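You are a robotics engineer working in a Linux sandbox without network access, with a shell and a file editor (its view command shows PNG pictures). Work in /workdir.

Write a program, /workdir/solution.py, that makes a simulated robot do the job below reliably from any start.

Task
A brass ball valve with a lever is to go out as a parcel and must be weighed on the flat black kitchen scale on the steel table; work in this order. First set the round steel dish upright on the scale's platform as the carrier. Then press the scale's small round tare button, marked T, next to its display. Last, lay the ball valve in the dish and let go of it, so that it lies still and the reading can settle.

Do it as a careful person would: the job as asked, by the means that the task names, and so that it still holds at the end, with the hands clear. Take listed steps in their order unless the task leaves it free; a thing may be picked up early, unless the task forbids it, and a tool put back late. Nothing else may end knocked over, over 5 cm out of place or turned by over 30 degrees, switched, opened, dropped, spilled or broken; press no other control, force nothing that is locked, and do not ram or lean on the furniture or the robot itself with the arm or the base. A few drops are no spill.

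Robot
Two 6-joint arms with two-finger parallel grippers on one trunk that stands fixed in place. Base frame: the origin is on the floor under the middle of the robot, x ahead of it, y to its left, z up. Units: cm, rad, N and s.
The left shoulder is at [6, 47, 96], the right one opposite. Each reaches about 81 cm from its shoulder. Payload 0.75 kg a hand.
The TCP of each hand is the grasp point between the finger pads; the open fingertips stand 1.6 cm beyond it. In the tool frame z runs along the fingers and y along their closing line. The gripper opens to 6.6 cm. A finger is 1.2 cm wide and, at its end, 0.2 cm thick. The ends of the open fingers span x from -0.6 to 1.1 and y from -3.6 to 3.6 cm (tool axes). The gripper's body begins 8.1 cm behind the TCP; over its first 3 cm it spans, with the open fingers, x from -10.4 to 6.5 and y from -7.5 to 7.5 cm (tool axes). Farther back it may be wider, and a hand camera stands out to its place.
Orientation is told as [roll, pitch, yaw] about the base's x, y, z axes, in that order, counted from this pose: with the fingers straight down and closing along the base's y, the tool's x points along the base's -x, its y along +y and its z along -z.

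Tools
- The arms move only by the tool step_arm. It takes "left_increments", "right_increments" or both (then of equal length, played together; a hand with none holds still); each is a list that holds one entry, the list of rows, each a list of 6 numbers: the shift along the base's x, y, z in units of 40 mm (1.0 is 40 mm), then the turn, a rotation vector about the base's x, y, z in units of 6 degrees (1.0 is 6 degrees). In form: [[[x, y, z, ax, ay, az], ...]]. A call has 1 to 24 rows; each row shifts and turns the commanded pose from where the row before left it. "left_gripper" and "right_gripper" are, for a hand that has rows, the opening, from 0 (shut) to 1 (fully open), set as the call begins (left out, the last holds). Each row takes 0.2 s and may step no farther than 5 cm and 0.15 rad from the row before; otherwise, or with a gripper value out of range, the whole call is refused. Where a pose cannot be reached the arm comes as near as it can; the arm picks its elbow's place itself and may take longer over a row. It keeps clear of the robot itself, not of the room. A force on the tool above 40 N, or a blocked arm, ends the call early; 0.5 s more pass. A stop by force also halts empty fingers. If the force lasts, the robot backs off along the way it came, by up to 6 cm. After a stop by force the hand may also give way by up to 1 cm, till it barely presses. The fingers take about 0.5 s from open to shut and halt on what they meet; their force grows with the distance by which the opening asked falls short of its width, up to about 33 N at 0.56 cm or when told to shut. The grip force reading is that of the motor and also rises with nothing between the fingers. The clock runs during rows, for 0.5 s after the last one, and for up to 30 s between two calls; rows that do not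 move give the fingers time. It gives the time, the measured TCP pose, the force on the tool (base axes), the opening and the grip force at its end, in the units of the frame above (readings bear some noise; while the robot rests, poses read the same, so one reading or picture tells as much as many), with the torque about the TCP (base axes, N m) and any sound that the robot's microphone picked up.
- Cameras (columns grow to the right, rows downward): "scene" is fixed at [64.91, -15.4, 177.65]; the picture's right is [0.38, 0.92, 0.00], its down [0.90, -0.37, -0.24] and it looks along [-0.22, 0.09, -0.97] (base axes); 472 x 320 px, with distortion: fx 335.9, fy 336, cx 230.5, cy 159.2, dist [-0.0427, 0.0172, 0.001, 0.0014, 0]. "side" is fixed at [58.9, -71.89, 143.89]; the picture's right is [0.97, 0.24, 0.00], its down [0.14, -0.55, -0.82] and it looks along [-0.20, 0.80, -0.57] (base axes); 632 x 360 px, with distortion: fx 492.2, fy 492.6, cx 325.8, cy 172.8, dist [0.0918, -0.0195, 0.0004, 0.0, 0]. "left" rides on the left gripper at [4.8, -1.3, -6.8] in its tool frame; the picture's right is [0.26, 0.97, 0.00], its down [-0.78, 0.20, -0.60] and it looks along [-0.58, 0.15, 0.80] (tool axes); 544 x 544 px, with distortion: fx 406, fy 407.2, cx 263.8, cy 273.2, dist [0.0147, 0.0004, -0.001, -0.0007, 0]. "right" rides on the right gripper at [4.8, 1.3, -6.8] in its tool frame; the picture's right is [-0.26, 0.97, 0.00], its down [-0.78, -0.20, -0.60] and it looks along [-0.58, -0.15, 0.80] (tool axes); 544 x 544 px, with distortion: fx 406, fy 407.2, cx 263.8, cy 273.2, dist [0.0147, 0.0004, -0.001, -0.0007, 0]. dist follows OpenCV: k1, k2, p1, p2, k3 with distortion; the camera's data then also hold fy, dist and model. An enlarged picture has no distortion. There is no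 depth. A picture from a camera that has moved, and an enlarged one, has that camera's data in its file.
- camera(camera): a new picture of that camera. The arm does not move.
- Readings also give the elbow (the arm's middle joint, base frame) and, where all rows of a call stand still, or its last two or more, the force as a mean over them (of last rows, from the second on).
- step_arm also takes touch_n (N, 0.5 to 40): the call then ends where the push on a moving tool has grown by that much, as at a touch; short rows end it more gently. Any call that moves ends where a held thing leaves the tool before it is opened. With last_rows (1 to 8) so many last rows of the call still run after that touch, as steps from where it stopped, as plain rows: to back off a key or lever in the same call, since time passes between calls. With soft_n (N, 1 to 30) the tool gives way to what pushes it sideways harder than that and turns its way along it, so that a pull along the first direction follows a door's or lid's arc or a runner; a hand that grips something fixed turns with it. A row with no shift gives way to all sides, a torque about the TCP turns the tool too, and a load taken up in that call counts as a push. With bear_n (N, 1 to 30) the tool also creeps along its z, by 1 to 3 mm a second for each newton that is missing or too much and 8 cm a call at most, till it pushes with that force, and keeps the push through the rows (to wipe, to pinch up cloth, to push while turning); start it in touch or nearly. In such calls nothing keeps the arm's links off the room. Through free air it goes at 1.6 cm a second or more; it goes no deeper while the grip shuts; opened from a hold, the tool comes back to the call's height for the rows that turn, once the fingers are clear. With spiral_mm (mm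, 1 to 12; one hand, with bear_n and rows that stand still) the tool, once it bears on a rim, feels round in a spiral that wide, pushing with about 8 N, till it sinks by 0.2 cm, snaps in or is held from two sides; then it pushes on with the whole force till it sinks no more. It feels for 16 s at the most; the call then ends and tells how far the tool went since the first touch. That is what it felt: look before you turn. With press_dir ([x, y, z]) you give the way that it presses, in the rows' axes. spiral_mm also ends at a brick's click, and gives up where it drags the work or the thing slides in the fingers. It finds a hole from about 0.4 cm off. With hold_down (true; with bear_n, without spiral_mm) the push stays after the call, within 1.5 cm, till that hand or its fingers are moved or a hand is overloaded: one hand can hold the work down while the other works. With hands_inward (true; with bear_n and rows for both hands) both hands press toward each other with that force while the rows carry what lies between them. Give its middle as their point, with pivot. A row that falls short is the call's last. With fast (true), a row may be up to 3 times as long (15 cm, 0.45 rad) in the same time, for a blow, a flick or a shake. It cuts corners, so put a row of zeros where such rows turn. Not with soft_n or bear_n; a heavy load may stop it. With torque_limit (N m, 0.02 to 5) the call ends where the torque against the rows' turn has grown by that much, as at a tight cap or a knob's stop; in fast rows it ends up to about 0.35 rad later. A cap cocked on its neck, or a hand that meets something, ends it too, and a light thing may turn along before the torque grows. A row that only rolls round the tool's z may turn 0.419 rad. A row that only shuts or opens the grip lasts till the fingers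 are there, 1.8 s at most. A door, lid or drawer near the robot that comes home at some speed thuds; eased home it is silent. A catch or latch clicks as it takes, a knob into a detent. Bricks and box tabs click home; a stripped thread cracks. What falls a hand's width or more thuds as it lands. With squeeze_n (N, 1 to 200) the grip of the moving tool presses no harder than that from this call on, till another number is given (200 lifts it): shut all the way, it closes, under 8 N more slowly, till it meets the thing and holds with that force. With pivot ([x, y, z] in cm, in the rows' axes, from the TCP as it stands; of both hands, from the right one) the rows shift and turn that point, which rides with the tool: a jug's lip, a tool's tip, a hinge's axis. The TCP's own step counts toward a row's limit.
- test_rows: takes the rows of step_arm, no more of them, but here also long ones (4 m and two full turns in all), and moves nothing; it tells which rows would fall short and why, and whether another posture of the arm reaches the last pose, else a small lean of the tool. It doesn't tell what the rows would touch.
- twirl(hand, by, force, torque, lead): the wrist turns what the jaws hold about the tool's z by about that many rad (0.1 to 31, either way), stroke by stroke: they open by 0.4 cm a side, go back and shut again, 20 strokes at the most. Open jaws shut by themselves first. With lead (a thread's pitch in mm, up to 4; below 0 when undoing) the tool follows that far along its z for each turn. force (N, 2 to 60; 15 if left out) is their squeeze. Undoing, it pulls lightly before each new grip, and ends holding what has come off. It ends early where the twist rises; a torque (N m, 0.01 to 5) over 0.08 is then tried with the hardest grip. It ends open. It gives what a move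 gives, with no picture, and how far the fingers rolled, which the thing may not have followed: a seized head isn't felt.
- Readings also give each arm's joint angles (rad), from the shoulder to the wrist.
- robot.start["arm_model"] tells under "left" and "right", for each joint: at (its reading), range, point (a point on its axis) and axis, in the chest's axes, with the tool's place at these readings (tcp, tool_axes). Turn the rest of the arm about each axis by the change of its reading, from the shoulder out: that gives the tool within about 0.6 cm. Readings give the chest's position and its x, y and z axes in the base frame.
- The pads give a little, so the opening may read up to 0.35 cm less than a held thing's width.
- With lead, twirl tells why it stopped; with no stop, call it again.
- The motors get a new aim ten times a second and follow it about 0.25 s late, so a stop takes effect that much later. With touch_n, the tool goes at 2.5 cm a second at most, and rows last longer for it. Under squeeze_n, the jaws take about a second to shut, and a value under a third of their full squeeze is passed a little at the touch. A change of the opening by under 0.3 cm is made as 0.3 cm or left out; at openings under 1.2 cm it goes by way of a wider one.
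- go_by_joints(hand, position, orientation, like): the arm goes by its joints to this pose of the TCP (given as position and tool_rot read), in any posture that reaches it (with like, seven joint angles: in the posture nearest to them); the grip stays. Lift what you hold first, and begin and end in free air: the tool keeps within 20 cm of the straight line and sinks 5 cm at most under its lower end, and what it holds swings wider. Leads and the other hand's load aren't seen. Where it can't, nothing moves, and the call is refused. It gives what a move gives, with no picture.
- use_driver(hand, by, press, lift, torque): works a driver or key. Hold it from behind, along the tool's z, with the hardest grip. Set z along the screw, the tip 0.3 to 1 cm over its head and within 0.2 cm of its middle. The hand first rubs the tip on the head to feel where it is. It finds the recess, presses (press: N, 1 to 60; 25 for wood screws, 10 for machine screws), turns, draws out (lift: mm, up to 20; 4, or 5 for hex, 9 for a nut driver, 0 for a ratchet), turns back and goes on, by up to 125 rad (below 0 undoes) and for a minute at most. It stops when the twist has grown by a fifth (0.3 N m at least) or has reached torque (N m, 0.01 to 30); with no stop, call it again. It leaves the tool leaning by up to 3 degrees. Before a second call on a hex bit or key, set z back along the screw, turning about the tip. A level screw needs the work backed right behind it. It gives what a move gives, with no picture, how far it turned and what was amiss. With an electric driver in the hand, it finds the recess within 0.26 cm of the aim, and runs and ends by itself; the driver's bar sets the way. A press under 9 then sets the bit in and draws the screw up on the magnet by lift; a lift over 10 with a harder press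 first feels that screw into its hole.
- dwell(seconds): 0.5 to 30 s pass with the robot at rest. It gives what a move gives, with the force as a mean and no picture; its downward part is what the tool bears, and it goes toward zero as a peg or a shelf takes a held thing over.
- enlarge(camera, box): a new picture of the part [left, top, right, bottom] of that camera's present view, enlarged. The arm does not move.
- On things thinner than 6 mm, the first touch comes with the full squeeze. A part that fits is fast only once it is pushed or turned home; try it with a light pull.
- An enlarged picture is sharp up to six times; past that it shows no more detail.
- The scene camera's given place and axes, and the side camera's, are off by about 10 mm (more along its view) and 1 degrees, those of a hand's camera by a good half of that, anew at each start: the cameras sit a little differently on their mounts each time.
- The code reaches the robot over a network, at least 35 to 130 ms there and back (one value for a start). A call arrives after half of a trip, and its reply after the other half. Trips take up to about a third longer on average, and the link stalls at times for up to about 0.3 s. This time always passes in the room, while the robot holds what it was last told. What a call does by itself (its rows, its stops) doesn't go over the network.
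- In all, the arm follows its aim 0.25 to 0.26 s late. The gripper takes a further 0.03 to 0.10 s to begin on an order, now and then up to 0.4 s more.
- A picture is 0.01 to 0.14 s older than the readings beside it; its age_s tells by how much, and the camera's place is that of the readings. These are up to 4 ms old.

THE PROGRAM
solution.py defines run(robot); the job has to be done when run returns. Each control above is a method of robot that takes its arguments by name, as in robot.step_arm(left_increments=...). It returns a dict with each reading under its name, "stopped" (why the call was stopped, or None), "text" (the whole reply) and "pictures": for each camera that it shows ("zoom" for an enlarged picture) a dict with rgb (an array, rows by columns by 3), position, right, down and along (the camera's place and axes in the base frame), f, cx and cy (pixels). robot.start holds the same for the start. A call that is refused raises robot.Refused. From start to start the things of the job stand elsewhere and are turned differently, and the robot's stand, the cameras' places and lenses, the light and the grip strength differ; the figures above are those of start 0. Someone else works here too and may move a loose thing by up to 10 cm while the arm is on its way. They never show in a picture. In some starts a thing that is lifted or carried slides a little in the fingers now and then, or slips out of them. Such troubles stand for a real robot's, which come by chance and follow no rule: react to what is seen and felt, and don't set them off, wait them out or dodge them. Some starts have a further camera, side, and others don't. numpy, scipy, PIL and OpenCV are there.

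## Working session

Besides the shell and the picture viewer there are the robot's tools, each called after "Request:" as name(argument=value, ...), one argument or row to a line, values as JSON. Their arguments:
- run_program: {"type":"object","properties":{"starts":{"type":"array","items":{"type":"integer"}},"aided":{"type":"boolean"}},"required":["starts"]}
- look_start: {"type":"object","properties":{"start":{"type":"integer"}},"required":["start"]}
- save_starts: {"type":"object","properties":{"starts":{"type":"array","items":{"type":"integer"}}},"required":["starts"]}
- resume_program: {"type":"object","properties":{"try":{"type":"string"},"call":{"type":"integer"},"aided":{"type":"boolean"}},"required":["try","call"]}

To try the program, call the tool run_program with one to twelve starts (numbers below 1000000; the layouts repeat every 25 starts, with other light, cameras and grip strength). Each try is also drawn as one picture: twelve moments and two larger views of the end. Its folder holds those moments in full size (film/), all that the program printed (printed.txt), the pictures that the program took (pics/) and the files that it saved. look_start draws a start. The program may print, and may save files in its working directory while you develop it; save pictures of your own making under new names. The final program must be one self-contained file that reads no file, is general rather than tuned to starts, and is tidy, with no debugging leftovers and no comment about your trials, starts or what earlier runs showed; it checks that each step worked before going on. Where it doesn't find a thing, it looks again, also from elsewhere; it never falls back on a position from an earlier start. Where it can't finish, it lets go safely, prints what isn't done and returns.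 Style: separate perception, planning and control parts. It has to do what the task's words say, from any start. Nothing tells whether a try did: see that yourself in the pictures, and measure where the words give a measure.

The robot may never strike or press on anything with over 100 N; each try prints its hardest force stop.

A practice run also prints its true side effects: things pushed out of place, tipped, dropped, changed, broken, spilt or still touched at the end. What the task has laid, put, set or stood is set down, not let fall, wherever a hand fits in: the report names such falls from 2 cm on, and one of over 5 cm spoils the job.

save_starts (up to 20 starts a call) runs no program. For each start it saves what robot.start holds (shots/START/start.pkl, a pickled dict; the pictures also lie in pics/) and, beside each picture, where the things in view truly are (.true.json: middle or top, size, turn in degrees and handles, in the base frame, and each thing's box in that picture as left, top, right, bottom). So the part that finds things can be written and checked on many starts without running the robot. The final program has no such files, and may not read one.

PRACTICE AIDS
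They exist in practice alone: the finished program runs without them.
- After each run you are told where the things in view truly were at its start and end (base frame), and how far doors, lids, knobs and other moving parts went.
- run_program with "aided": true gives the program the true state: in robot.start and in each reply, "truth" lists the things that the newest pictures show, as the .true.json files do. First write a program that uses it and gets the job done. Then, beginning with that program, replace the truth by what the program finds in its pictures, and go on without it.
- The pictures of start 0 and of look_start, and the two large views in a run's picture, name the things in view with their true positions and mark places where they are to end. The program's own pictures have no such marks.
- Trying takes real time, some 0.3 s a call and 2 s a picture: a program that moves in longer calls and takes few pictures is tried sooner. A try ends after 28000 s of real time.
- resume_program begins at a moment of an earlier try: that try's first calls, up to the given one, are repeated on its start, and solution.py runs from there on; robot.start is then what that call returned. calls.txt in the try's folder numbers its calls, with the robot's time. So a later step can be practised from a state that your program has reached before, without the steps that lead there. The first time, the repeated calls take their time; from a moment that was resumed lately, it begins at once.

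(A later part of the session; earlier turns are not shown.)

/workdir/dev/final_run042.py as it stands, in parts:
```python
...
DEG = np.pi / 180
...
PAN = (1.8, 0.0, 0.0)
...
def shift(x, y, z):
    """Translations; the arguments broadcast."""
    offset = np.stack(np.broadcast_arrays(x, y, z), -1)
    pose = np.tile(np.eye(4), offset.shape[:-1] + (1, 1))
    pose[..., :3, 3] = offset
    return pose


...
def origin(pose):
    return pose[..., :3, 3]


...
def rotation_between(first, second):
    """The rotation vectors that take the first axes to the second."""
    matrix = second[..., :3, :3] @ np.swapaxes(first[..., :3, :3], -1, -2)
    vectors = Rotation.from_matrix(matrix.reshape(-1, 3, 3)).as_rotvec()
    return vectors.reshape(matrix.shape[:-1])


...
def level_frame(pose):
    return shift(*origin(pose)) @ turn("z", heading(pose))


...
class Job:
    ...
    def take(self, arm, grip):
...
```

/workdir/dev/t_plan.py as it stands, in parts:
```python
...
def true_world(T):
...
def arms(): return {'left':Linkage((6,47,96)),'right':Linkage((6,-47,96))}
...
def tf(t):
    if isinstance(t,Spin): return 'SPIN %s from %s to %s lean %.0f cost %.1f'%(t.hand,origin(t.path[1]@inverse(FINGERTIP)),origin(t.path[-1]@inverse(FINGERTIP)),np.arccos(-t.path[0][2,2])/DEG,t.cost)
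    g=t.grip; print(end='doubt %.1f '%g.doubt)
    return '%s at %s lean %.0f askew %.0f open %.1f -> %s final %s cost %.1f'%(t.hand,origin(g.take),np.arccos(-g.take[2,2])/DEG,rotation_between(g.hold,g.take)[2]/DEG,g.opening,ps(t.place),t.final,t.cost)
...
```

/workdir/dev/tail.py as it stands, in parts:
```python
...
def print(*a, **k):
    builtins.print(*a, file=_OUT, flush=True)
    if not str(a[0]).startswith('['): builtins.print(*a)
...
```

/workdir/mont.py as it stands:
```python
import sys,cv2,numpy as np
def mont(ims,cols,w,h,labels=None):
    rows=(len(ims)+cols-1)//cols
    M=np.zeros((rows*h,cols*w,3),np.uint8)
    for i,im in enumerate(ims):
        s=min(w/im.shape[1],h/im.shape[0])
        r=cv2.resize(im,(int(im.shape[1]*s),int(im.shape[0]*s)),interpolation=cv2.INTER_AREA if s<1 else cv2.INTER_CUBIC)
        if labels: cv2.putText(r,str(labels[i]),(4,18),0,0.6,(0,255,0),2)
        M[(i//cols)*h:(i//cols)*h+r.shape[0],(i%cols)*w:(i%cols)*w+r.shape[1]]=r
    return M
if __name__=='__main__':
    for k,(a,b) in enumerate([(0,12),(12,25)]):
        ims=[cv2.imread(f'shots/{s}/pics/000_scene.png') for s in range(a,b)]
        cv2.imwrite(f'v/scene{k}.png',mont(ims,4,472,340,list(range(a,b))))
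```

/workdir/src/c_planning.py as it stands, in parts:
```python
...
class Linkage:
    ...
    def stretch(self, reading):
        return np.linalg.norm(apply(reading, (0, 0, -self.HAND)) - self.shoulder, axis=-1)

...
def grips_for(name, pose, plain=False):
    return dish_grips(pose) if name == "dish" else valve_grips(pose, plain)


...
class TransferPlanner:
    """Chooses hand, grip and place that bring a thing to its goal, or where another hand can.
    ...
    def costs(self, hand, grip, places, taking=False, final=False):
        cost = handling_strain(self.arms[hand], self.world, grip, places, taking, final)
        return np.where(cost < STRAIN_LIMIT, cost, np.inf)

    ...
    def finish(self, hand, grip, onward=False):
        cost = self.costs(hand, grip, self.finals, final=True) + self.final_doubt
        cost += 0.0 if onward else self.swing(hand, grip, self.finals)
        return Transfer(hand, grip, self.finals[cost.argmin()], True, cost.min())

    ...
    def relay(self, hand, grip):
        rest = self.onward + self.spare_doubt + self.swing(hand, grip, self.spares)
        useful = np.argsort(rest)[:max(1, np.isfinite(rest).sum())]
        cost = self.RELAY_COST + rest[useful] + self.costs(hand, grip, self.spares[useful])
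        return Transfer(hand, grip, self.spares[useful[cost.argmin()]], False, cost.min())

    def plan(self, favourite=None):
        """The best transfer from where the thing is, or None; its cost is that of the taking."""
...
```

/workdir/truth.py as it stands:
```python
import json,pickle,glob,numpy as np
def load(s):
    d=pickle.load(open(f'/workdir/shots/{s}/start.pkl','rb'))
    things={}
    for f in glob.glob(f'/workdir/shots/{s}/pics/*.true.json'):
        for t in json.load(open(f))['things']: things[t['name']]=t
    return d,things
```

```bash
cd /workdir && cat src/a_common.py; cat dev/t_plan.py dev/t_mc.py; cat dev/ed.py; cat build.py
```

```text
"""Weigh the ball valve: dish on the scale, tare, valve in the dish.

The parts are perception (models fitted to pictures), planning (grips, places and routes within
reach and clear of things), control (moves that allow for the soft joints) and the job itself.
Lengths are in cm, angles in rad, and poses are 4 x 4 matrices in the base frame.
"""
import contextlib
import copy
import functools
import itertools
from dataclasses import dataclass, replace

import cv2
import numpy as np
from scipy.spatial.transform import Rotation

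DEG = np.pi / 180
HANDS = ("left", "right")

# Sizes of the things. The scale's x runs from its display to its far end, and its pose lies on
# its top. The dish's pose lies under its floor. The valve's pose lies on its bore, x toward the
# lever's grip and z along the stem.
TABLE_HEIGHT = 85.0
SCALE_HALF = (11.0, 8.5)
SCALE_HEIGHT, SCALE_CORNER = 1.8, 2.0
PAN = (1.8, 0.0, 0.0)
DISPLAY = (-8.6, 0.0, 0.0)
DISPLAY_HALF = (1.2, 3.0)
BUTTON = (-8.6, -5.5, 0.3)
DISH_FOOT, DISH_RIM, DISH_HEIGHT = 4.1, 7.4, 4.1
DISH_FLOOR, DISH_FLOOR_HEIGHT = 6.3, 1.25
DISH_DEPTH = DISH_HEIGHT - DISH_FLOOR_HEIGHT
VALVE_HALF, VALVE_RADIUS, VALVE_FLAT, VALVE_BORE_HEIGHT = 4.25, 1.7, 1.32, 1.75
VALVE_DRAG_RADIUS = 2.1  # how far from its middle the table's friction acts on it
BOTTLE_HALF, BOTTLE_HEIGHT = (3.9, 2.5), 22.5
FULL_OPENING, NARROW_OPENING = 6.6, 5.0
STRAY = 17.0  # how far from its last place a thing is sought that has been moved or has fallen


class Setback(Exception):
    """A step did not work; the job looks again and tries anew."""


# ======================================================================================= Geometry

def shift(x, y, z):
    """Translations; the arguments broadcast."""
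    offset = np.stack(np.broadcast_arrays(x, y, z), -1)
    pose = np.tile(np.eye(4), offset.shape[:-1] + (1, 1))
    pose[..., :3, 3] = offset
    return pose


def turn(axis, angle):
    """Rotations about the axis "x", "y" or "z"."""
    i, j = {"x": (1, 2), "y": (2, 0), "z": (0, 1)}[axis]
    pose = np.tile(np.eye(4), np.shape(angle) + (1, 1))
    pose[..., i, i] = pose[..., j, j] = np.cos(angle)
    pose[..., j, i] = np.sin(angle)
    pose[..., i, j] = -np.sin(angle)
    return pose


def twisted(pose, rotvec, pivot=None):
    """The pose turned by a rotation vector about a pivot (its own origin if none is given)."""
    rotvec = np.asarray(rotvec, float)
    matrix = Rotation.from_rotvec(rotvec.reshape(-1, 3)).as_matrix()
    matrix = matrix.reshape(rotvec.shape[:-1] + (3, 3))
    axes = matrix @ pose[..., :3, :3]
    result = np.broadcast_to(pose, axes.shape[:-2] + (4, 4)).copy()
    result[..., :3, :3] = axes
    if pivot is not None:
        result[..., :3, 3] = pivot + matrix @ (origin(pose) - pivot)
    return result


def inverse(pose):
    result = np.array(pose)
    result[..., :3, :3] = np.swapaxes(pose[..., :3, :3], -1, -2)
    result[..., :3, 3] = -np.einsum("...ji,...j->...i", pose[..., :3, :3], origin(pose))
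    return result


def apply(pose, points):
    """Points given in a pose's frame, expressed in the frame that the pose is given in."""
    points = np.asarray(points, float)
    offset = origin(pose) if points.ndim == 1 else origin(pose)[..., None, :]
    return points @ np.swapaxes(pose[..., :3, :3], -1, -2) + offset


def origin(pose):
    return pose[..., :3, 3]


def heading(pose):
    return np.arctan2(pose[..., 1, 0], pose[..., 0, 0])


def rotation_between(first, second):
    """The rotation vectors that take the first axes to the second."""
    matrix = second[..., :3, :3] @ np.swapaxes(first[..., :3, :3], -1, -2)
    vectors = Rotation.from_matrix(matrix.reshape(-1, 3, 3)).as_rotvec()
    return vectors.reshape(matrix.shape[:-1])


def angle_between(first, second):
    return np.linalg.norm(rotation_between(first, second), axis=-1)


def blend(first, second, share):
    """Poses on the straight way from the first to the second."""
    share = np.asarray(share, float)[..., None]
    result = twisted(first, share * rotation_between(first, second))
    result[..., :3, 3] += share * (origin(second) - origin(first))
    return result


def distance(first, second):
    """The level distance between two poses."""
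    return np.linalg.norm((origin(first) - origin(second))[..., :2], axis=-1)


def level_frame(pose):
    return shift(*origin(pose)) @ turn("z", heading(pose))


def is_upright(pose):
    return pose[2, 2] > 0.8


def grid(*values):
    """Every combination of the values, one flat array for each."""
    return [axis.ravel() for axis in np.meshgrid(*values, indexing="ij")]


def leaning(direction, lean, roll=0.0):
    """Tool axes with the fingers down, leaning toward a direction and rolled about themselves."""
    return turn("z", direction) @ turn("y", -np.asarray(lean)) @ turn("z", roll) @ turn("y", np.pi)


def finger_corners(opening, depths):
    """Corners of both fingers' sections at these depths behind their tips (tool frame)."""
    side, depth, front, outer = grid((-1, 1), depths, (0, 1), (0, 1))
    x = np.where(front, 0.968 + 0.207 * depth, -0.023 - 0.346 * depth)
    y = opening / 2 + np.where(outer, 0.203 + 0.417 * depth, 0.093 * depth)
    return np.stack([x, side * y, 1.567 - depth], -1).reshape(2, len(depths), 2, 2, 3)
exec(open('/workdir/dev/lib.py').read())
def true_world(T):
    w=World()
    s=T['kitchen scale']['centre']; w.scale=shift(s[0],s[1],86.8)
    d=T['steel parts dish']['centre']; w.dish=shift(d[0],d[1],85)
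    v=T['ball valve']; w.valve=shift(v['centre'][0],v['centre'][1],86.75)@turn('z',v['yaw']*DEG)
    w.bottle=shift(s[0]+20,s[1]-44,85)@turn('z',np.pi/2)
    corners = np.concatenate([
            apply(w.scale, np.concatenate(rounded_box(np.zeros(3), SCALE_HALF, 2.0, 4.0))),
            apply(w.dish, circle((0, 0, 0), DISH_RIM, 24)),
            apply(level_frame(w.valve), circle((0, 0, 0), VALVE_HALF, 12))])
    w.proven_top = corners[:,:2].min(0),corners[:,:2].max(0)
    return w
def arms(): return {'left':Linkage((6,47,96)),'right':Linkage((6,-47,96))}
def ps(T): return '%s yaw %.0f'%(origin(T),heading(T)/DEG)
def tf(t):
    if isinstance(t,Spin): return 'SPIN %s from %s to %s lean %.0f cost %.1f'%(t.hand,origin(t.path[1]@inverse(FINGERTIP)),origin(t.path[-1]@inverse(FINGERTIP)),np.arccos(-t.path[0][2,2])/DEG,t.cost)
    g=t.grip; print(end='doubt %.1f '%g.doubt)
    return '%s at %s lean %.0f askew %.0f open %.1f -> %s final %s cost %.1f'%(t.hand,origin(g.take),np.arccos(-g.take[2,2])/DEG,rotation_between(g.hold,g.take)[2]/DEG,g.opening,ps(t.place),t.final,t.cost)
def spun(w,t):
    cs,ms=valve_pushes(); tips=origin(t.path[1:]@inverse(FINGERTIP))
    k=np.linalg.norm(origin(ms@cs[:,None]@shift(-.3,0,0))-tips,axis=-1).sum(1).argmin()
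    print('      contact',origin(cs[k]),'arc %.0f'%(heading(ms[k,-1])/DEG),'drift',(level_frame(w.valve)@ms[k,-1]-level_frame(w.valve))[:2,3])
    return level_frame(w.valve)@ms[k,-1]@inverse(level_frame(w.valve))@w.valve
def simulate(w,A,say=print,names=('dish','valve')):
    for name in names:
        for k in range(6):
            t0=time.time()
            t=plan_handling(A,w,name)
            if not t: say('   FAIL'); return False
            say('  ',name,tf(t),'%.1fs'%(time.time()-t0))
            if isinstance(t,Spin): w.valve=spun(w,t); continue
            setattr(w,name,t.place@inverse(level_frame(getattr(w,name)))@getattr(w,name))
            if t.final: break
        else: say('   LOOP'); return False
    return True
if __name__=='__main__':
  for s in map(int,sys.argv[1:]):
    d,T=load(s); w=true_world(T); A=arms()
    print('==',s,'scale',ps(w.scale),'dish',ps(w.dish),'valve',ps(w.valve))
    simulate(w,A)
import os; os.environ['OMP_NUM_THREADS']=os.environ['OPENBLAS_NUM_THREADS']='1'
src=open('/workdir/dev/t_plan.py').read().split("if __name__")[0]; exec(src)
from multiprocessing import Pool
def case(k):
    rng=np.random.default_rng(k); s=k%25; d,T=load(s); w=true_world(T); A=arms(); name=NAME
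    for _ in range(200):
        a=rng.uniform(0,2*np.pi); r=rng.uniform(5,10)
        p=shift(r*np.cos(a),r*np.sin(a),0)@getattr(w,name)@turn('z',rng.uniform(-.4,.4))
        balls,rad=thing_balls(name); pts=apply(p,balls); o=replace(w.without(name),table=-np.inf)
        room=(np.minimum(o.gap_to_supports(pts),o.gap_to_things(pts))-rad).min()
        far=min(distance(p,shift(*x.shoulder)) for x in A.values())
        if room>1.0 and far<FAR and p[0,3]>36: break
    setattr(w,name,p); w.prove_top(); out=[]
    ok=simulate(w,A,say=lambda *a: out.append(' '.join(map(str,a))))
    return k,ok,'%s far %.1f room %.1f'%(ps(p),far,room),out
NAME=sys.argv[1]; FAR=float(sys.argv[2])
import io,contextlib
def quiet(k):
    with contextlib.redirect_stdout(io.StringIO()): return case(k)
if __name__=='__main__':
    ks=range(*map(int,sys.argv[3].split('-'))) if '-' in sys.argv[3] else list(map(int,sys.argv[3:]))
    n=0;bad=0;steps=[]
    with Pool(os.cpu_count()) as P:
        for k,ok,txt,out in P.imap(quiet,ks):
            n+=1; steps.append(len(out))
            if not ok or len(out)>6: bad+=not ok; print(k,'layout',k%25,ok,txt,'|',len(out),out[-1][:60],flush=True)
    print(n,'cases',bad,'bad; steps',np.bincount(steps))
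A='/workdir/src/a_common.py'; B='/workdir/src/b_perception.py'; C='/workdir/src/c_planning.py'; D='/workdir/src/d_control.py'; E='/workdir/src/e_job.py'
def sub(path, old, new, count=1):
    s=open(path).read()
    assert s.count(old)>=1, (path, old)
    open(path,'w').write(s.replace(old,new) if count==0 else s.replace(old,new,count))
def between(path, first, last, new):
    s=open(path).read(); i=s.index(first); j=len(s) if last is None else s.index(last,i+1)
    open(path,'w').write(s[:i]+new+s[j:])
import glob,sys
src=''.join(open(f).read() for f in sorted(glob.glob('/workdir/src/*.py')))
if 'final' not in sys.argv: src+=open('/workdir/dev/tail.py').read().replace('_EXTRA_',''.join(open(f).read() for f in sys.argv[1:]))
open('/workdir/solution.py','w').write(src)
compile(src,'solution.py','exec')
print('built',len(src.splitlines()),'lines', 'final' if 'final' in sys.argv else 'dev', sys.argv[1:])
```

```bash
cd /workdir && nproc && python dev/t_plan.py 3 7 13 15 18 21 23 24; diff src_run042/c_planning.py src/c_planning.py | head -150
```

```text
2
== 3 scale [57.   8.  86.8] yaw 0 dish [ 41.3 -21.8  85. ] yaw 0 valve [ 75.   -17.4   86.75] yaw 46
doubt 0.0    dish right at [ 2.15 -6.67  3.35] lean 15 askew -0 open 4.2 -> [39.9 -7.2 85. ] yaw 15 final False cost 0.0 2.1s
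doubt 0.0    dish left at [-1.47  6.85  3.35] lean 15 askew 0 open 4.2 -> [58.8  8.  86.8] yaw 40 final True cost 0.1 0.3s
doubt 1.3    valve right at [-3.23  0.05  0.58] lean 49 askew -10 open 6.6 -> [43.9  -7.2  86.75] yaw -30 final False cost 5.3 1.5s
doubt 0.4    valve left at [-3.09  0.    0.63] lean 35 askew 0 open 6.6 -> [59.65  7.69 89.8 ] yaw -20 final True cost 0.7 1.2s
== 7 scale [52.   8.9 86.8] yaw 0 dish [ 43.7 -15.1  85. ] yaw 0 valve [67.8  -7.7  86.75] yaw 125
doubt 0.0    dish right at [ 0.35 -7.    3.35] lean 15 askew 0 open 4.2 -> [42.3 -8.5 85. ] yaw 30 final False cost 0.0 1.5s
doubt 0.0    dish left at [-0.35  7.    3.35] lean 15 askew 0 open 4.2 -> [53.8  8.9 86.8] yaw 50 final True cost 0.9 0.2s
   valve SPIN right from [-4.55 -0.   -0.2 ] to [ 2.03  4.21 -0.2 ] lean 58 cost 5.7 2.8s
      contact [-4.25  0.   -0.2 ] arc -85 drift [-1.13  2.17]
doubt 2.3    valve right at [-3.57  0.    1.03] lean 49 askew 0 open 6.6 -> [54.38  9.59 89.8 ] yaw 50 final True cost 3.4 1.9s
== 13 scale [58.1  8.  86.8] yaw 0 dish [ 48.1 -18.5  85. ] yaw 0 valve [ 75.3  -17.5   86.75] yaw 83
doubt 0.0    dish right at [-6.67  2.15  3.35] lean 15 askew -0 open 4.2 -> [46.7 -9.9 85. ] yaw 0 final False cost 0.0 1.9s
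doubt 3.0    dish left at [-6.64  2.1   3.19] lean 31 askew 0 open 4.2 -> [59.9  8.  86.8] yaw 20 final True cost 4.2 0.4s
   valve SPIN right from [-4.55 -0.   -0.2 ] to [-0.95  3.95 -0.2 ] lean 52 cost 6.6 3.1s
      contact [-4.25  0.   -0.2 ] arc -55 drift [-0.01  1.67]
doubt 0.7    valve right at [-3.24  0.    0.58] lean 49 askew 0 open 6.6 -> [44.7  -7.9  86.75] yaw -30 final False cost 5.2 1.2s
doubt 0.4    valve left at [-3.09  0.    0.63] lean 35 askew 0 open 6.6 -> [60.75  7.69 89.8 ] yaw -20 final True cost 0.9 1.2s
== 15 scale [52.  16.  86.8] yaw 0 dish [ 40.9 -13.1  85. ] yaw 0 valve [ 74.1  -15.7   86.75] yaw 42
doubt 3.0    dish left at [-6.64  2.1   3.19] lean 31 askew 0 open 4.2 -> [53.8 16.  86.8] yaw 10 final True cost 3.8 0.4s
   valve SPIN right from [-4.55 -0.   -0.2 ] to [-3.4   2.22 -0.2 ] lean 52 cost 5.9 3.6s
      contact [-4.25  0.   -0.2 ] arc -25 drift [0.34 0.71]
doubt 0.7    valve right at [-3.24  0.    0.58] lean 49 askew 0 open 6.6 -> [45.5   1.5  86.75] yaw 0 final False cost 4.9 2.2s
doubt 1.7    valve left at [-0.06  0.    0.65] lean 28 askew 0 open 6.6 -> [53.8 16.  89.8] yaw 10 final True cost 2.4 1.2s
== 18 scale [52.  28.6 86.8] yaw 0 dish [39.8 -4.8 85. ] yaw 0 valve [62.6  -5.3  86.75] yaw 162
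doubt 0.0    dish left at [-1.47  6.85  3.35] lean 15 askew 0 open 4.2 -> [53.8 28.6 86.8] yaw 40 final True cost 0.0 0.3s
doubt 4.1    valve right at [2.68 0.09 1.03] lean 49 askew 30 open 6.6 -> [42.4   7.8  86.75] yaw -90 final False cost 5.0 1.5s
doubt 0.0    valve left at [-2.7  0.   0.6] lean 0 askew 0 open 6.6 -> [53.8 28.6 89.8] yaw -60 final True cost 0.3 0.9s
== 21 scale [52.   7.4 86.8] yaw 0 dish [ 40.6 -18.4  85. ] yaw 0 valve [66.2  -8.5  86.75] yaw -12
doubt 0.0    dish right at [ 2.15 -6.67  3.35] lean 15 askew -0 open 4.2 -> [39.2 -9.8 85. ] yaw 15 final False cost 0.0 1.6s
doubt 0.0    dish left at [-2.15  6.67  3.35] lean 15 askew -0 open 4.2 -> [53.8  7.4 86.8] yaw 40 final True cost 0.4 0.3s
doubt 3.1    valve right at [-3.04 -0.06  1.03] lean 49 askew 20 open 6.6 -> [54.49  7.98 89.8 ] yaw 40 final True cost 4.5 1.2s
== 23 scale [57.4 18.  86.8] yaw 0 dish [ 44.4 -14.6  85. ] yaw 0 valve [65.4   3.3  86.75] yaw -120
doubt 0.0    dish right at [-6.85 -1.47  3.35] lean 15 askew -0 open 4.2 -> [47. -2. 85.] yaw 0 final False cost 0.0 1.8s
doubt 0.0    dish left at [-5.2   4.7   3.35] lean 15 askew -0 open 4.2 -> [59.2 18.  86.8] yaw 20 final True cost 0.1 0.2s
doubt 2.7    valve right at [ 3.49 -0.06  0.92] lean 56 askew -10 open 6.6 -> [45.    2.   86.75] yaw -75 final False cost 9.3 3.8s
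doubt 0.1    valve left at [-2.85  0.    0.64] lean 14 askew 0 open 6.6 -> [59.2 18.  89.8] yaw -40 final True cost 0.4 0.8s
== 24 scale [52.   2.5 86.8] yaw 0 dish [ 45.6 -23.8  85. ] yaw 0 valve [ 71.8  -30.9   86.75] yaw -52
doubt 3.0    dish right at [-6.18 -3.21  3.19] lean 31 askew 0 open 4.2 -> [53.8  2.5 86.8] yaw 50 final True cost 3.1 0.3s
   valve SPIN right from [-4.55  0.   -0.2 ] to [-2.29 -3.24 -0.2 ] lean 41 cost 1.8 3.4s
      contact [-4.25  0.   -0.2 ] arc 40 drift [ 0.48 -1.14]
doubt 0.5    valve right at [-3.17  0.    0.61] lean 42 askew 0 open 6.6 -> [54.58  2.95 89.8 ] yaw 30 final True cost 0.9 1.5s
7a8
> FINGERTIP = shift(-0.47, 0, -1.567)  # the tool's pose, seen from the middle of the fingers' tips
81a83,87
>     def room_for(self, name, poses):
>         """The gap between the dish or the valve, at these poses, and the other things."""
>         balls, radius = thing_balls(name)
>         return replace(self.without(name), table=-np.inf).gap(apply(poses, balls)).min(-1) - radius
> 
190c196,197
<     def strain(self, tool):
---
>     def strain(self, tool, daring=False):
>         """With daring, the arm may straighten nearly all the way."""
194c201
<         return (barrier(stretch - 56.2, 0.7) + barrier(30 - stretch, 2.0)
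---
>         return (barrier(stretch - 56.2, 1.3 if daring else 0.7) + barrier(30 - stretch, 2.0)
203c210
< def strain(arm, world, tools, opening, margin=0.0, load=None):
---
> def strain(arm, world, tools, opening, margin=0.0, load=None, daring=False):
206c213
<     total = arm.strain(flat)
---
>     total = arm.strain(flat, daring)
259,260c266,276
< def valve_grips(valve, plain=False):
<     """Grips across the valve's body or a nut that keep off its lever.
---
> def crossing(place, way, lean, askew):
>     """The tool with its pads across the valve at a place along it."""
>     return shift(place, 0, 0) @ leaning(way + askew, lean) @ shift(-0.25, 0, -0.6)
> 
> 
> def pinching(overlap, way, lean, askew):
>     """The tool with its tips just past both corners of the valve's end, and clear of its flanks."""
>     corner = VALVE_FLAT * abs(np.sin(askew))
>     tips = shift(corner + overlap, -np.tan(askew) * (corner + overlap / 2), -0.35)
>     return (turn("z", way) @ shift(0.15 - VALVE_HALF, 0, 0) @ turn("z", askew) @ tips
>             @ leaning(0.0, lean) @ FINGERTIP)
262,264c278,283
<     Unless plain, some are narrow, some take just the end of a nut to gain reach, and some are
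<     askew: their pads line the valve up as they shut. On its side, the valve offers only the nut
<     away from the lever, and droops in the fingers.
---
> 
> def valve_holds(upright, plain):
>     """Ways to hold the valve: a function from askew to the tool, askew, opening, width and doubt.
> 
>     Unless plain, some are narrow, some are askew, so that the pads line the valve up as they shut,
>     and some pinch just its end to gain reach. On its side, it offers only the leverless end.
266d284
<     upright, styles = is_upright(valve), [(FULL_OPENING, 0)]
268,277c286,306
<     if not plain:
<         places += [(-3.85, 3.0), (3.85, 3.0)] if upright else [(-3.85, 3.0)]
<         styles += [(NARROW_OPENING, 0)]
<         styles += [(FULL_OPENING, askew) for askew in (-30, -20, -10, 10, 20, 30)]
<     into_valve, grips = inverse(valve) @ level_frame(valve), []
<     for (place, doubt), (opening, askew) in itertools.product(places, styles):
<         at_end = abs(place) > 3.0
<         if abs(askew) > 20 and (at_end or not place):
<             continue
<         width = 2 * (VALVE_FLAT if place else VALVE_RADIUS)
---
>     styles = [(0, FULL_OPENING), (0, NARROW_OPENING)]
>     styles += [(askew, FULL_OPENING) for askew in (-10, 10, -20, 20, -30, 30, -40, 40)]
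>     for (place, doubt), way, lean in itertools.product(places, (0, np.pi), range(0, 57, 7)):
>         tool = functools.partial(crossing, place, way, lean * DEG)
>         for askew, opening in styles[:1 if plain else 8 if place else 6]:
>             yield (tool, askew * DEG, opening, 2 * (VALVE_FLAT if place else VALVE_RADIUS),
>                    doubt + (lean * DEG) ** 2 + (askew / 13) ** 2)
>     ends = [] if plain else [0, np.pi] if upright else [0]
>     for overlap, way, lean in itertools.product((1.4, 0.9), ends, (42, 49, 56, 60)):
>         tool = functools.partial(pinching, overlap, way, lean * DEG)
>         for askew, opening in styles:
>             yield (tool, askew * DEG, opening, 2 * VALVE_FLAT,
>                    3.0 / overlap ** 2 + (lean * DEG) ** 2 + (askew / 22) ** 2)
> 
> 
> def valve_grips(valve, plain=False):
>     """Those ways to hold the valve that keep off its lever. On its side, it droops when carried."""
>     upright, into_valve, grips = is_upright(valve), inverse(valve) @ level_frame(valve), []
>     for tool, askew, opening, width, doubt in valve_holds(upright, plain):
>         take, hold = tool(askew), tool(0.0)
>         tools = into_valve @ np.stack([take, hold])
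280,289c309,312
<         ways = [np.pi * (place > 0)] if at_end else [0, np.pi]
<         for way, lean in zip(*grid(ways, np.arange(49 * at_end, 58, 7) * DEG)):
<             take, hold = (shift(place, 0, 0) @ leaning(way + angle, lean) @ shift(-0.25, 0, -0.6)
<                           for angle in (askew * DEG, 0.0))
<             tools = into_valve @ np.stack([take, hold])
<             if (gap_to_lever(apply(tools, fingers)).min() > 0.3
<                     and (gap_to_valve(apply(tools, centres)) - radii).min() > 1.6):
<                 extra = lean ** 2 + 0.5 * (FULL_OPENING - opening) + (askew / 13) ** 2
<                 grips.append(Grip("valve", take, take, hold, opening, (2.1, 3.8),
<                                   2.1 if upright else 4.6, doubt + extra))
---
>         if (gap_to_lever(apply(tools, fingers)).min() > 0.3
>                 and (gap_to_valve(apply(tools, centres)) - radii).min() > 1.6):
>             grips.append(Grip("valve", take, take, hold, opening, (2.1, 3.8),
>                               2.1 if upright else 4.6, doubt + 0.5 * (FULL_OPENING - opening)))
301a325,330
> def crowding(world, before, after):
>     """The cost of the valve's coming up against other things as it swings on the table."""
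>     needed = np.minimum(world.room_for("valve", before), 0.6)
>     return 8.0 * (needed - world.room_for("valve", after)).clip(0)
> 
> 
306c335,340
<     return strain(arm, world, poses, grip.opening if taking else grip.release).max(0)
---
>     if not taking:
>         return strain(arm, world, poses, grip.release).max(0)
>     if grip.name == "dish":
>         return strain(arm, world, poses, grip.opening).max(0)
>     return (strain(arm, world, poses, grip.opening, daring=True).max(0)
>             + crowding(world, places, tools @ inverse(grip.hold)))
326,327c360
<     points, others = apply(places, balls), replace(world.without(name), table=-np.inf)
<     room = others.gap(points).min(1) - radius
---
>     points, room = apply(places, balls), world.room_for(name, places)
412,414d444
< FINGERTIP = shift(-0.47, 0, -1.567)  # the tool's pose, seen from the tip of the shut fingers
< 
< 
456c486
<     outlook += 0.5 * abs(heading(motions[:, -1]))
---
>     outlook += 0.5 * abs(heading(motions[:, -1])) + crowding(world, frame, frame @ motions).max(1)
470c500,501
<         cost = np.c_[strain(arm, world, entry, 0.0), strain(arm, others, tools, 0.0)].max(1)
---
>         cost = np.c_[strain(arm, world, entry, 0.0, daring=True),
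>                      strain(arm, others, tools, 0.0, daring=True)].max(1)
485c516
<         if spin and (not transfer or spin.cost + 1.0 < min(transfer.cost, 9.0)):
---
>         if spin and (not transfer or spin.cost + 2.5 < min(transfer.cost, 12.0)):
```

```bash
cd /workdir && cat > dev/t_15.py <<'EOF'
src=open('/workdir/dev/t_plan.py').read().split("if __name__")[0]; exec(src)
for s in map(int,sys.argv[1:]):
    d,T=load(s); w=true_world(T); A=arms()
    w.dish=w.scale@shift(*PAN)
    P=TransferPlanner(A,w,'valve')
    print(s,tf(P.plan()))
    takes = [(grip.doubt + float(P.costs(hand, grip, level_frame(P.pose), taking=True)), hand, grip) for hand in A for grip in grips_for('valve', P.pose)]
    takes.sort(key=lambda t:t[0])
    print(len(takes))
    for c,h,g in takes[:6]:
        print('   %.1f'%c,h,origin(g.take),'lean %.0f askew %.0f doubt %.1f'%(np.arccos(-g.take[2,2])/DEG,rotation_between(g.hold,g.take)[2]/DEG,g.doubt),'finish %.1f relay %.1f'%(P.finish(h,g).cost,P.relay(h,g).cost), 'stretch %.1f'%A[h].stretch(level_frame(P.pose)@g.take))
EOF
python dev/t_15.py 15 3 23
```

```text
doubt 4.3 15 right at [-2.82  0.17  0.92] lean 56 askew -30 open 6.6 -> [45.5   1.5  86.75] yaw 0 final False cost 8.4
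636
   8.4 right [-2.82  0.17  0.92] lean 56 askew -30 doubt 4.3 finish inf relay 9.5 stretch 56.2
   10.0 right [-2.34  0.22  0.92] lean 56 askew -40 doubt 5.8 finish inf relay 9.5 stretch 57.8
   10.5 right [-2.68  0.09  1.03] lean 49 askew -30 doubt 4.1 finish inf relay 8.9 stretch 57.9
   10.9 right [-2.85  0.38  0.92] lean 56 askew -40 doubt 8.0 finish inf relay 9.5 stretch 57.2
   11.0 right [-2.4   0.27  0.84] lean 60 askew -40 doubt 5.9 finish inf relay 11.8 stretch 57.0
   11.0 right [-3.33  0.29  0.92] lean 56 askew -30 doubt 6.5 finish inf relay 9.5 stretch 55.7
doubt 1.3 3 right at [-3.23  0.05  0.58] lean 49 askew -10 open 6.6 -> [43.9  -7.2  86.75] yaw -30 final False cost 5.3
636
   4.9 right [-3.3   0.06  0.54] lean 56 askew -10 doubt 1.5 finish inf relay 11.5 stretch 56.1
   5.0 right [-3.31  0.    0.54] lean 56 askew 0 doubt 1.0 finish inf relay 11.6 stretch 57.3
   5.1 right [-3.74  0.    0.92] lean 56 askew 0 doubt 2.5 finish 13.0 relay 10.7 stretch 57.0
   5.1 right [-3.49  0.06  0.92] lean 56 askew -10 doubt 2.7 finish 13.0 relay 10.7 stretch 56.0
   5.3 right [-3.23  0.05  0.58] lean 49 askew -10 doubt 1.3 finish inf relay 10.1 stretch 57.7
   5.8 right [-3.31  0.    0.54] lean 56 askew 0 doubt 1.8 finish inf relay 11.6 stretch 57.3
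doubt 2.7 23 right at [ 3.49 -0.06  0.92] lean 56 askew -10 open 6.6 -> [45.    2.   86.75] yaw -75 final False cost 9.3
636
   9.3 right [ 3.49 -0.06  0.92] lean 56 askew -10 doubt 2.7 finish inf relay 9.0 stretch 58.4
   9.9 right [ 3.99 -0.1   0.92] lean 56 askew -10 doubt 4.9 finish inf relay 9.0 stretch 57.9
   10.1 right [ 3.19 -0.12  0.92] lean 56 askew -20 doubt 3.3 finish inf relay 9.1 stretch 58.3
   10.8 right [ 3.57 -0.07  0.84] lean 60 askew -10 doubt 2.8 finish inf relay 11.3 stretch 57.6
   11.1 right [ 3.3  -0.06  0.54] lean 56 askew -10 doubt 3.0 finish inf relay 9.8 stretch 58.6
   11.2 right [ 3.69 -0.2   0.92] lean 56 askew -20 doubt 5.5 finish inf relay 9.1 stretch 57.8
```

```bash
cd /workdir && cat dev/lib.py | head -30; cat dev/tail.py; cat dev/x_pinch.py | head -50; ls dev; ls runs | tail -50
```

```text
import sys,pickle,time,glob,os
sys.path.insert(0,'/workdir')
from mont import mont
from truth import load
for _f in sorted(glob.glob('/workdir/src/*.py')): exec(compile(open(_f).read(),_f,'exec'))
np.set_printoptions(precision=2,suppress=True,linewidth=200)
def rpose(r,h):
    T=shift(*r[h+'_position']); T[:3,:3]=Rotation.from_euler('xyz',r[h+'_tool_rot']).as_matrix(); return T@turn('y',np.pi)
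def draw(view,outline,s,im=None,col=(0,255,0),z=1):
    if im is None: im=cv2.resize((view.rgb[...,::-1]*(0.6+0.4*view.clear[...,None])).astype(np.uint8),None,fx=z,fy=z,interpolation=cv2.INTER_CUBIC)
    u,_=outline.project(view,view.relative(s.pose,np.r_[s.camera_turn,np.zeros(5)]))
    for p in u: cv2.circle(im,tuple((((p+.5)*z-.5)*16).clip(-1e5,1e5).astype(int).tolist()),12,col,-1,cv2.LINE_AA,4)
    return im
def log(r): return pickle.load(open((glob.glob(f'/workdir/runs/{r}/log.pkl') or glob.glob(f'/workdir/runs/{r}*/log.pkl'))[0],'rb'))
def truth(x,n): 
    for t in x.get('truth',[]): 
        if t['name']==n: return t
_cal={}
def logview(r,i,st,L=None):
    L=L or log(r); d,T=load(st); x=L[i][1]; k,p=list(x['pictures'].items())[0]; v=View(p)
    if k in HANDS:
        if (st,k) not in _cal:
            w=View(d['pictures'][k]); P=rpose(d,k)
            f=finger_outline(d[k+'_gripper_width']).fit(w,P,spreads(.4*DEG,.6,.6),samples=6000,tolerance=.3)
            _cal[st,k]=inverse(f.pose)@twisted(w.pose,f.camera_turn)
        P=rpose(x['state'],k); v.pivot=origin(P); v.pose=P@_cal[st,k]
        for f in finger_corners(x['state'][k+'_gripper_width'],(0,5.5)): v.cover(apply(P,f.reshape(-1,3)))
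    for t in x.get('truth',[]): T[t['name']]=t
    return v,T
def drawvalve(v,f,im=None,z=1,crop=True):


# ---- development tail
import pickle, time, traceback, functools
np.set_printoptions(precision=2, suppress=True, linewidth=200)
_LOG = []
_OUT = open('trace.txt', 'w')
import builtins
def print(*a, **k):
    builtins.print(*a, file=_OUT, flush=True)
    if not str(a[0]).startswith('['): builtins.print(*a)
_TRUTH = {}
class _Spy:
    def __init__(s, robot):
        s.r = robot; s.start = robot.start; s.Refused = robot.Refused; s.state = robot.start; s.n = 0
        for t in robot.start.get('truth', []): _TRUTH[t['name']] = t
    def __getattr__(s, name):
        f = getattr(s.r, name)
        def call(**k):
            r = f(**k); s.n += 1
            if 'left_position' in r: s.state = r
            for t in r.get('truth', []): _TRUTH[t['name']] = t
            job = _JOB[0] if _JOB else None
            _LOG.append((name, dict(r, args=k, n=s.n, state={a: b for a, b in s.state.items() if a not in ('pictures', 'truth')},
                skew=job and {h: a.skew.copy() for h, a in job.arms.items()}, mounts=job and dict(job.scout.eyes.mounts), fixed=job and dict(job.scout.eyes.fixed), load=job and job.load and vars(job.load[1]), world=job and dict(vars(job.world)), aim=job and {h: a.aim.copy() for h, a in job.arms.items()})))
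            if 'out of reach' in r.get('text', ''): print('   !! out of reach at call', s.n)
            if r.get('stopped'): print('[ !! stopped at call', s.n, r['stopped'][:90], 'stretch', ['%.1f' % a.stretch(a.measured()) for a in job.arms.values()])
            if r.get('heard'): print('   !! heard', s.n, r['heard'])
            return r
        return call
_JOB = []
def _ps(T):
    return 'None' if T is None else '%s yaw %.0f tilt %.0f' % (origin(T), heading(T) / DEG, np.arccos(np.clip(abs(T[2, 2]), 0, 1)) / DEG)
_NAMES = {'valve': 'ball valve', 'dish': 'steel parts dish', 'scale': 'kitchen scale', 'bottle': 'washing-up liquid'}
def _ts(name):
    t = _TRUTH.get(_NAMES.get(name))
    return '' if not t else '| true %s yaw %s tilt %s' % (t.get('centre'), t.get('yaw'), t.get('tilt'))
def _fmt(a):
    if isinstance(a, Arm): return a.hand
    if isinstance(a, Grip): return 'Grip(%s at %s lean %.0f askew %.0f open %.1f)' % (a.name, origin(a.take), np.arccos(-a.take[2, 2]) / DEG, rotation_between(a.hold, a.take)[2] / DEG, a.opening)
    if isinstance(a, Transfer): return 'Transfer(%s %s to %s final %s cost %.1f)' % (a.hand, _fmt(a.grip), _ps(a.place), a.final, a.cost)
    if isinstance(a, Spin): return 'Spin(%s %s -> %s lean %.0f cost %.1f)' % (a.hand, origin(a.path[1] @ inverse(FINGERTIP)), origin(a.path[-1] @ inverse(FINGERTIP)), np.arccos(-a.path[0][2, 2]) / DEG, a.cost)
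    if isinstance(a, Sighting): return 'Sighting(%s cam %s score %.2f)' % (_ps(a.pose), a.camera_turn / DEG, a.score)
    if isinstance(a, np.ndarray) and a.shape == (4, 4): return _ps(a)
    if isinstance(a, (list, tuple)) or isinstance(a, np.ndarray) and a.ndim == 3: return '%d..' % len(a) + _fmt(a[-1])
    if isinstance(a, View): return 'view'
    if isinstance(a, float): return '%.2f' % a
    return str(a)[:90]
def _trace(cls, name, before=False, extra=None):
    f = getattr(cls, name, None)
    if f is None: return
    @functools.wraps(f)
    def g(self, *a, **k):
        spy = _JOB[0].robot
        if before: print('[%d %.0fs] > %s(%s)' % (spy.n, spy.state['clock'], name, ', '.join(map(_fmt, a))))
        t = time.process_time()
        try: r = f(self, *a, **k)
        except Setback:
            if not before: print('[%d %.0fs]   %s(%s) RAISED %s' % (spy.n, spy.state['clock'], name, ', '.join(map(_fmt, a)), _ts(a[0]) if a and isinstance(a[0], str) else ''))
            raise
        if not before: print('[%d %.0fs]   %s(%s) -> %s (%.1fs) %s' % (spy.n, spy.state['clock'], name, ', '.join(map(_fmt, a)), _fmt(r), time.process_time() - t, extra(self, a, r) if extra else ''))
        return r
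    setattr(cls, name, g)
for _n in ('survey', 'calibrate', 'search', 'inspect'): _trace(Scout, _n, True)
for _n in ('take', 'put', 'tare', 'spin', 'set_down'): _trace(Job, _n, True)
_trace(Scout, 'sight', extra=lambda s, a, r: _ts(a[0]))
_trace(Scout, 'note_bottle', extra=lambda s, a, r: _ps(s.world.bottle) + _ts('bottle') + ' skew ' + str({h: x.skew / DEG for h, x in s.arms.items()}))
_ph = plan_handling
def plan_handling(arms, world, name, *a):
    t = time.process_time(); spy = _JOB[0].robot
    try: r = _ph(arms, world, name, *a)
    except Setback:
        print('[%d %.0fs]   plan_handling(%s) RAISED' % (spy.n, spy.state['clock'], name)); raise
    print('[%d %.0fs]   plan_handling(%s %s) -> %s (%.1fs)' % (spy.n, spy.state['clock'], name, a, _fmt(r), time.process_time() - t))
    return r
_trace(Scout, 'display_is_zero')
_trace(Scout, 'follow', extra=lambda s, a, r: _ps(getattr(s.world, a[0])) + _ts(a[0]))
_trace(Arm, 'move', extra=lambda s, a, r: '%s err %s F %s w %.2f' % (s.hand, origin(s.pose()) - origin(a[0][-1]), s.state[s.hand + '_contact_force'], s.width()) + (_ts(_JOB[0].load[1].name) if _JOB[0].load else ''))
_trace(Arm, 'feel_down', extra=lambda s, a, r: '%s F %s w %.2f' % (_ps(s.pose()), s.state[s.hand + '_contact_force'], s.width()))
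_so = Arm.set_opening
def _set_opening(s, o):
    n = s.robot.n; _so(s, o)
    if s.robot.n > n: print('[%d]   opening %s %.1f w %.2f %s' % (s.robot.n, s.hand, o, s.width(), _ts(_JOB[0].load[1].name) if _JOB[0].load else ''))
Arm.set_opening = _set_opening
_EXTRA_
def run(robot):
    spy = _Spy(robot)
    try:
        job = Job(spy); _JOB.append(job); job.run()
    except Exception:
        print(traceback.format_exc())
    finally:
        print('calls', spy.n, 'clock', spy.state['clock'], 'stops', sum(bool(x.get('stopped')) for _, x in _LOG))
        _OUT.close(); pickle.dump(_LOG, open('log.pkl', 'wb'))

def _pinch(end, askew, overlap, lean):
    s, c, n = np.sign(askew) or 1, np.cos(askew), abs(np.sin(askew))
    depth = VALVE_FLAT * n + overlap
    inner = (depth + VALVE_FLAT * n) / c * n + VALVE_FLAT * c
    side = s * (VALVE_FLAT * c - inner) / 2
    way = np.pi * (end > 0)
    return turn("z", way) @ shift(-4.1, 0, 0) @ turn("z", askew) @ shift(depth, side, -0.35) @ leaning(0, lean) @ FINGERTIP
def _tv():
    t = _TRUTH['ball valve']; return np.array([*t['centre'], t['yaw']])
def _run(self):
    self.scout.survey()
    arm, w = self.arms['right'], self.world
    sign = 1
    for askew, overlap in ((20, 1.3), (30, 1.3), (40, 1.3), (40, 1.3), (45, 1.1), (30, 0.8), (40, 0.8), (20, 0.8), (0, 0.8), (0, 0.5)):
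        try:
            self.scout.inspect(arm, 'valve')
            f = w.frame('valve'); rel = (heading(f) - arm.bearing(f) + np.pi) % (2 * np.pi) - np.pi
            end = -1 if abs(rel) < np.pi / 2 else 1
            rel = (rel + np.pi / 2) % np.pi - np.pi / 2
            a = -np.sign(rel) * askew * DEG
            tool = _pinch(end, a, overlap, 56 * DEG)
            self.approach(arm, 'valve', tool, FULL_OPENING)
            before = w.valve.copy()
            self.scout.follow('valve', arm)
            rel0 = inverse(w.frame('valve') @ tool) @ arm.pose()
            t0 = _tv(); n0 = self.robot.n
            arm.set_opening(0.0); w0 = arm.width()
            self.robot.camera(camera='right'); t1 = _tv()
            hold = arm.pose(); u = hold[:2, 2] / np.linalg.norm(hold[:2, 2])
            arm.move([shift(*(-3 * u), 0.4) @ hold], 0.7); w1 = arm.width()
            arm.move([shift(*(-3 * u), 2.5) @ hold], 0.7); w2 = arm.width()
            self.robot.camera(camera='right'); t2 = _tv()
            arm.move([shift(0, 0, 1.0) @ hold], 0.7); arm.move([hold], 0.5)
            print('PINCH', n0, 'end', end, 'askew %.0f overlap %.1f' % (a / DEG, overlap), 'last look moved', origin(w.valve) - origin(before), 'tool miss', origin(rel0),
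                  'shut: along %.2f turn %.0f' % ((t1 - t0)[:2] @ u, (t1[3] - t0[3] + 180) % 360 - 180), 'w %.2f %.2f %.2f' % (w0, w1, w2), 'pulled %.2f up %.2f turn %.0f' % ((t2 - t1)[:2] @ u, t2[2] - t1[2], (t2[3] - t1[3] + 180) % 360 - 180))
        except Setback as e:
            print('PINCH', askew, overlap, 'setback', e)
        arm.set_opening(FULL_OPENING); self.let_go()
        self.scout.survey()
Job.run = _run
a1.py
a2.py
a3.py
a4.py
a5.py
a6.py
a7.py
base.py
base2.py
calls.py
cam.py
displays.py
e1.py
e2.py
e3.py
e4.py
e5.py
ed.py
final_run017.py
final_run019.py
final_run028.py
final_run031.py
final_run042.py
fit.py
fric.py
fric2.py
j2.py
joints.py
kin.py
lib.py
pics.py
sights.py
sum.sh
t2.py
t3.py
t_15.py
t_304.py
t_blind.py
t_dish.py
t_disp.py
t_disp2.py
t_disp3.py
t_droop.py
t_f2.py
t_f3.py
t_far.py
t_far2.py
t_far3.py
t_far4.py
t_fd.py
t_follow.py
t_force.py
t_fv.py
t_held.py
t_hover.py
t_mc.py
t_mount.py
t_near.py
t_need.py
t_plan.py
t_r233.py
t_route.py
t_sc.py
t_scene.py
t_side.py
t_slide.py
t_survey.py
t_v.py
tail.py
tr.sh
x_blind.py
x_hover.py
x_lean.py
x_neg.py
x_nofixed.py
x_pinch.py
x_short.py
x_sideonly.py
x_slip.py
035_start409
035_start413
035_start417
035_start422
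036_start404
036_start410
036_start415
036_start420
036_start422
041_start646
041_start661
041_start679
042_start424
042_start425
042_start426
042_start427
042_start428
042_start429
042_start430
042_start431
042_start432
042_start433
042_start434
042_start435
043_start436
043_start437
043_start438
043_start439
043_start440
043_start441
043_start442
043_start443
043_start444
043_start445
043_start446
043_start447
044_start15849
044_start162018
044_start27188
044_start273611
044_start31407
044_start388804
044_start448
044_start46221
044_start495022
044_start58003
044_start731113
044_start866623
045_start1
045_start12
```

```bash
cd /workdir && (time python dev/t_mc.py valve 90 0-100) 2>&1 | tail -40
```

```text
3 layout 3 False [ 80.31 -14.23  86.75] yaw 60 far 81.2 room 13.7 | 3    FAIL
13 layout 13 False [ 81.43 -24.47  86.75] yaw 97 far 78.7 room 3.9 | 3    FAIL
15 layout 15 False [ 81.65 -13.52  86.75] yaw 26 far 82.7 room 9.5 | 2    FAIL
32 layout 7 False [72.   -1.06 86.75] yaw 119 far 80.4 room 5.9 | 3    FAIL
40 layout 15 False [ 81.97 -12.61  86.75] yaw 61 far 83.4 room 10.0 | 2    FAIL
53 layout 3 False [ 83.57 -16.8   86.75] yaw 38 far 83.2 room 12.3 | 3    FAIL
65 layout 15 False [ 81.36 -13.47  86.75] yaw 36 far 82.5 room 9.1 | 2    FAIL
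82 layout 7 False [77.07 -7.84 86.75] yaw 112 far 81.1 room 13.0 | 3    FAIL
88 layout 13 False [77.61 -9.3  86.75] yaw 92 far 80.9 room 9.3 | 3    FAIL
98 layout 23 False [74.08  0.09 86.75] yaw -140 far 82.7 room 10.0 | 3    FAIL
100 cases 10 bad; steps [ 0  0 21 43 31  5]

real	5m54.571s
user	10m10.455s
sys	0m6.171s
```

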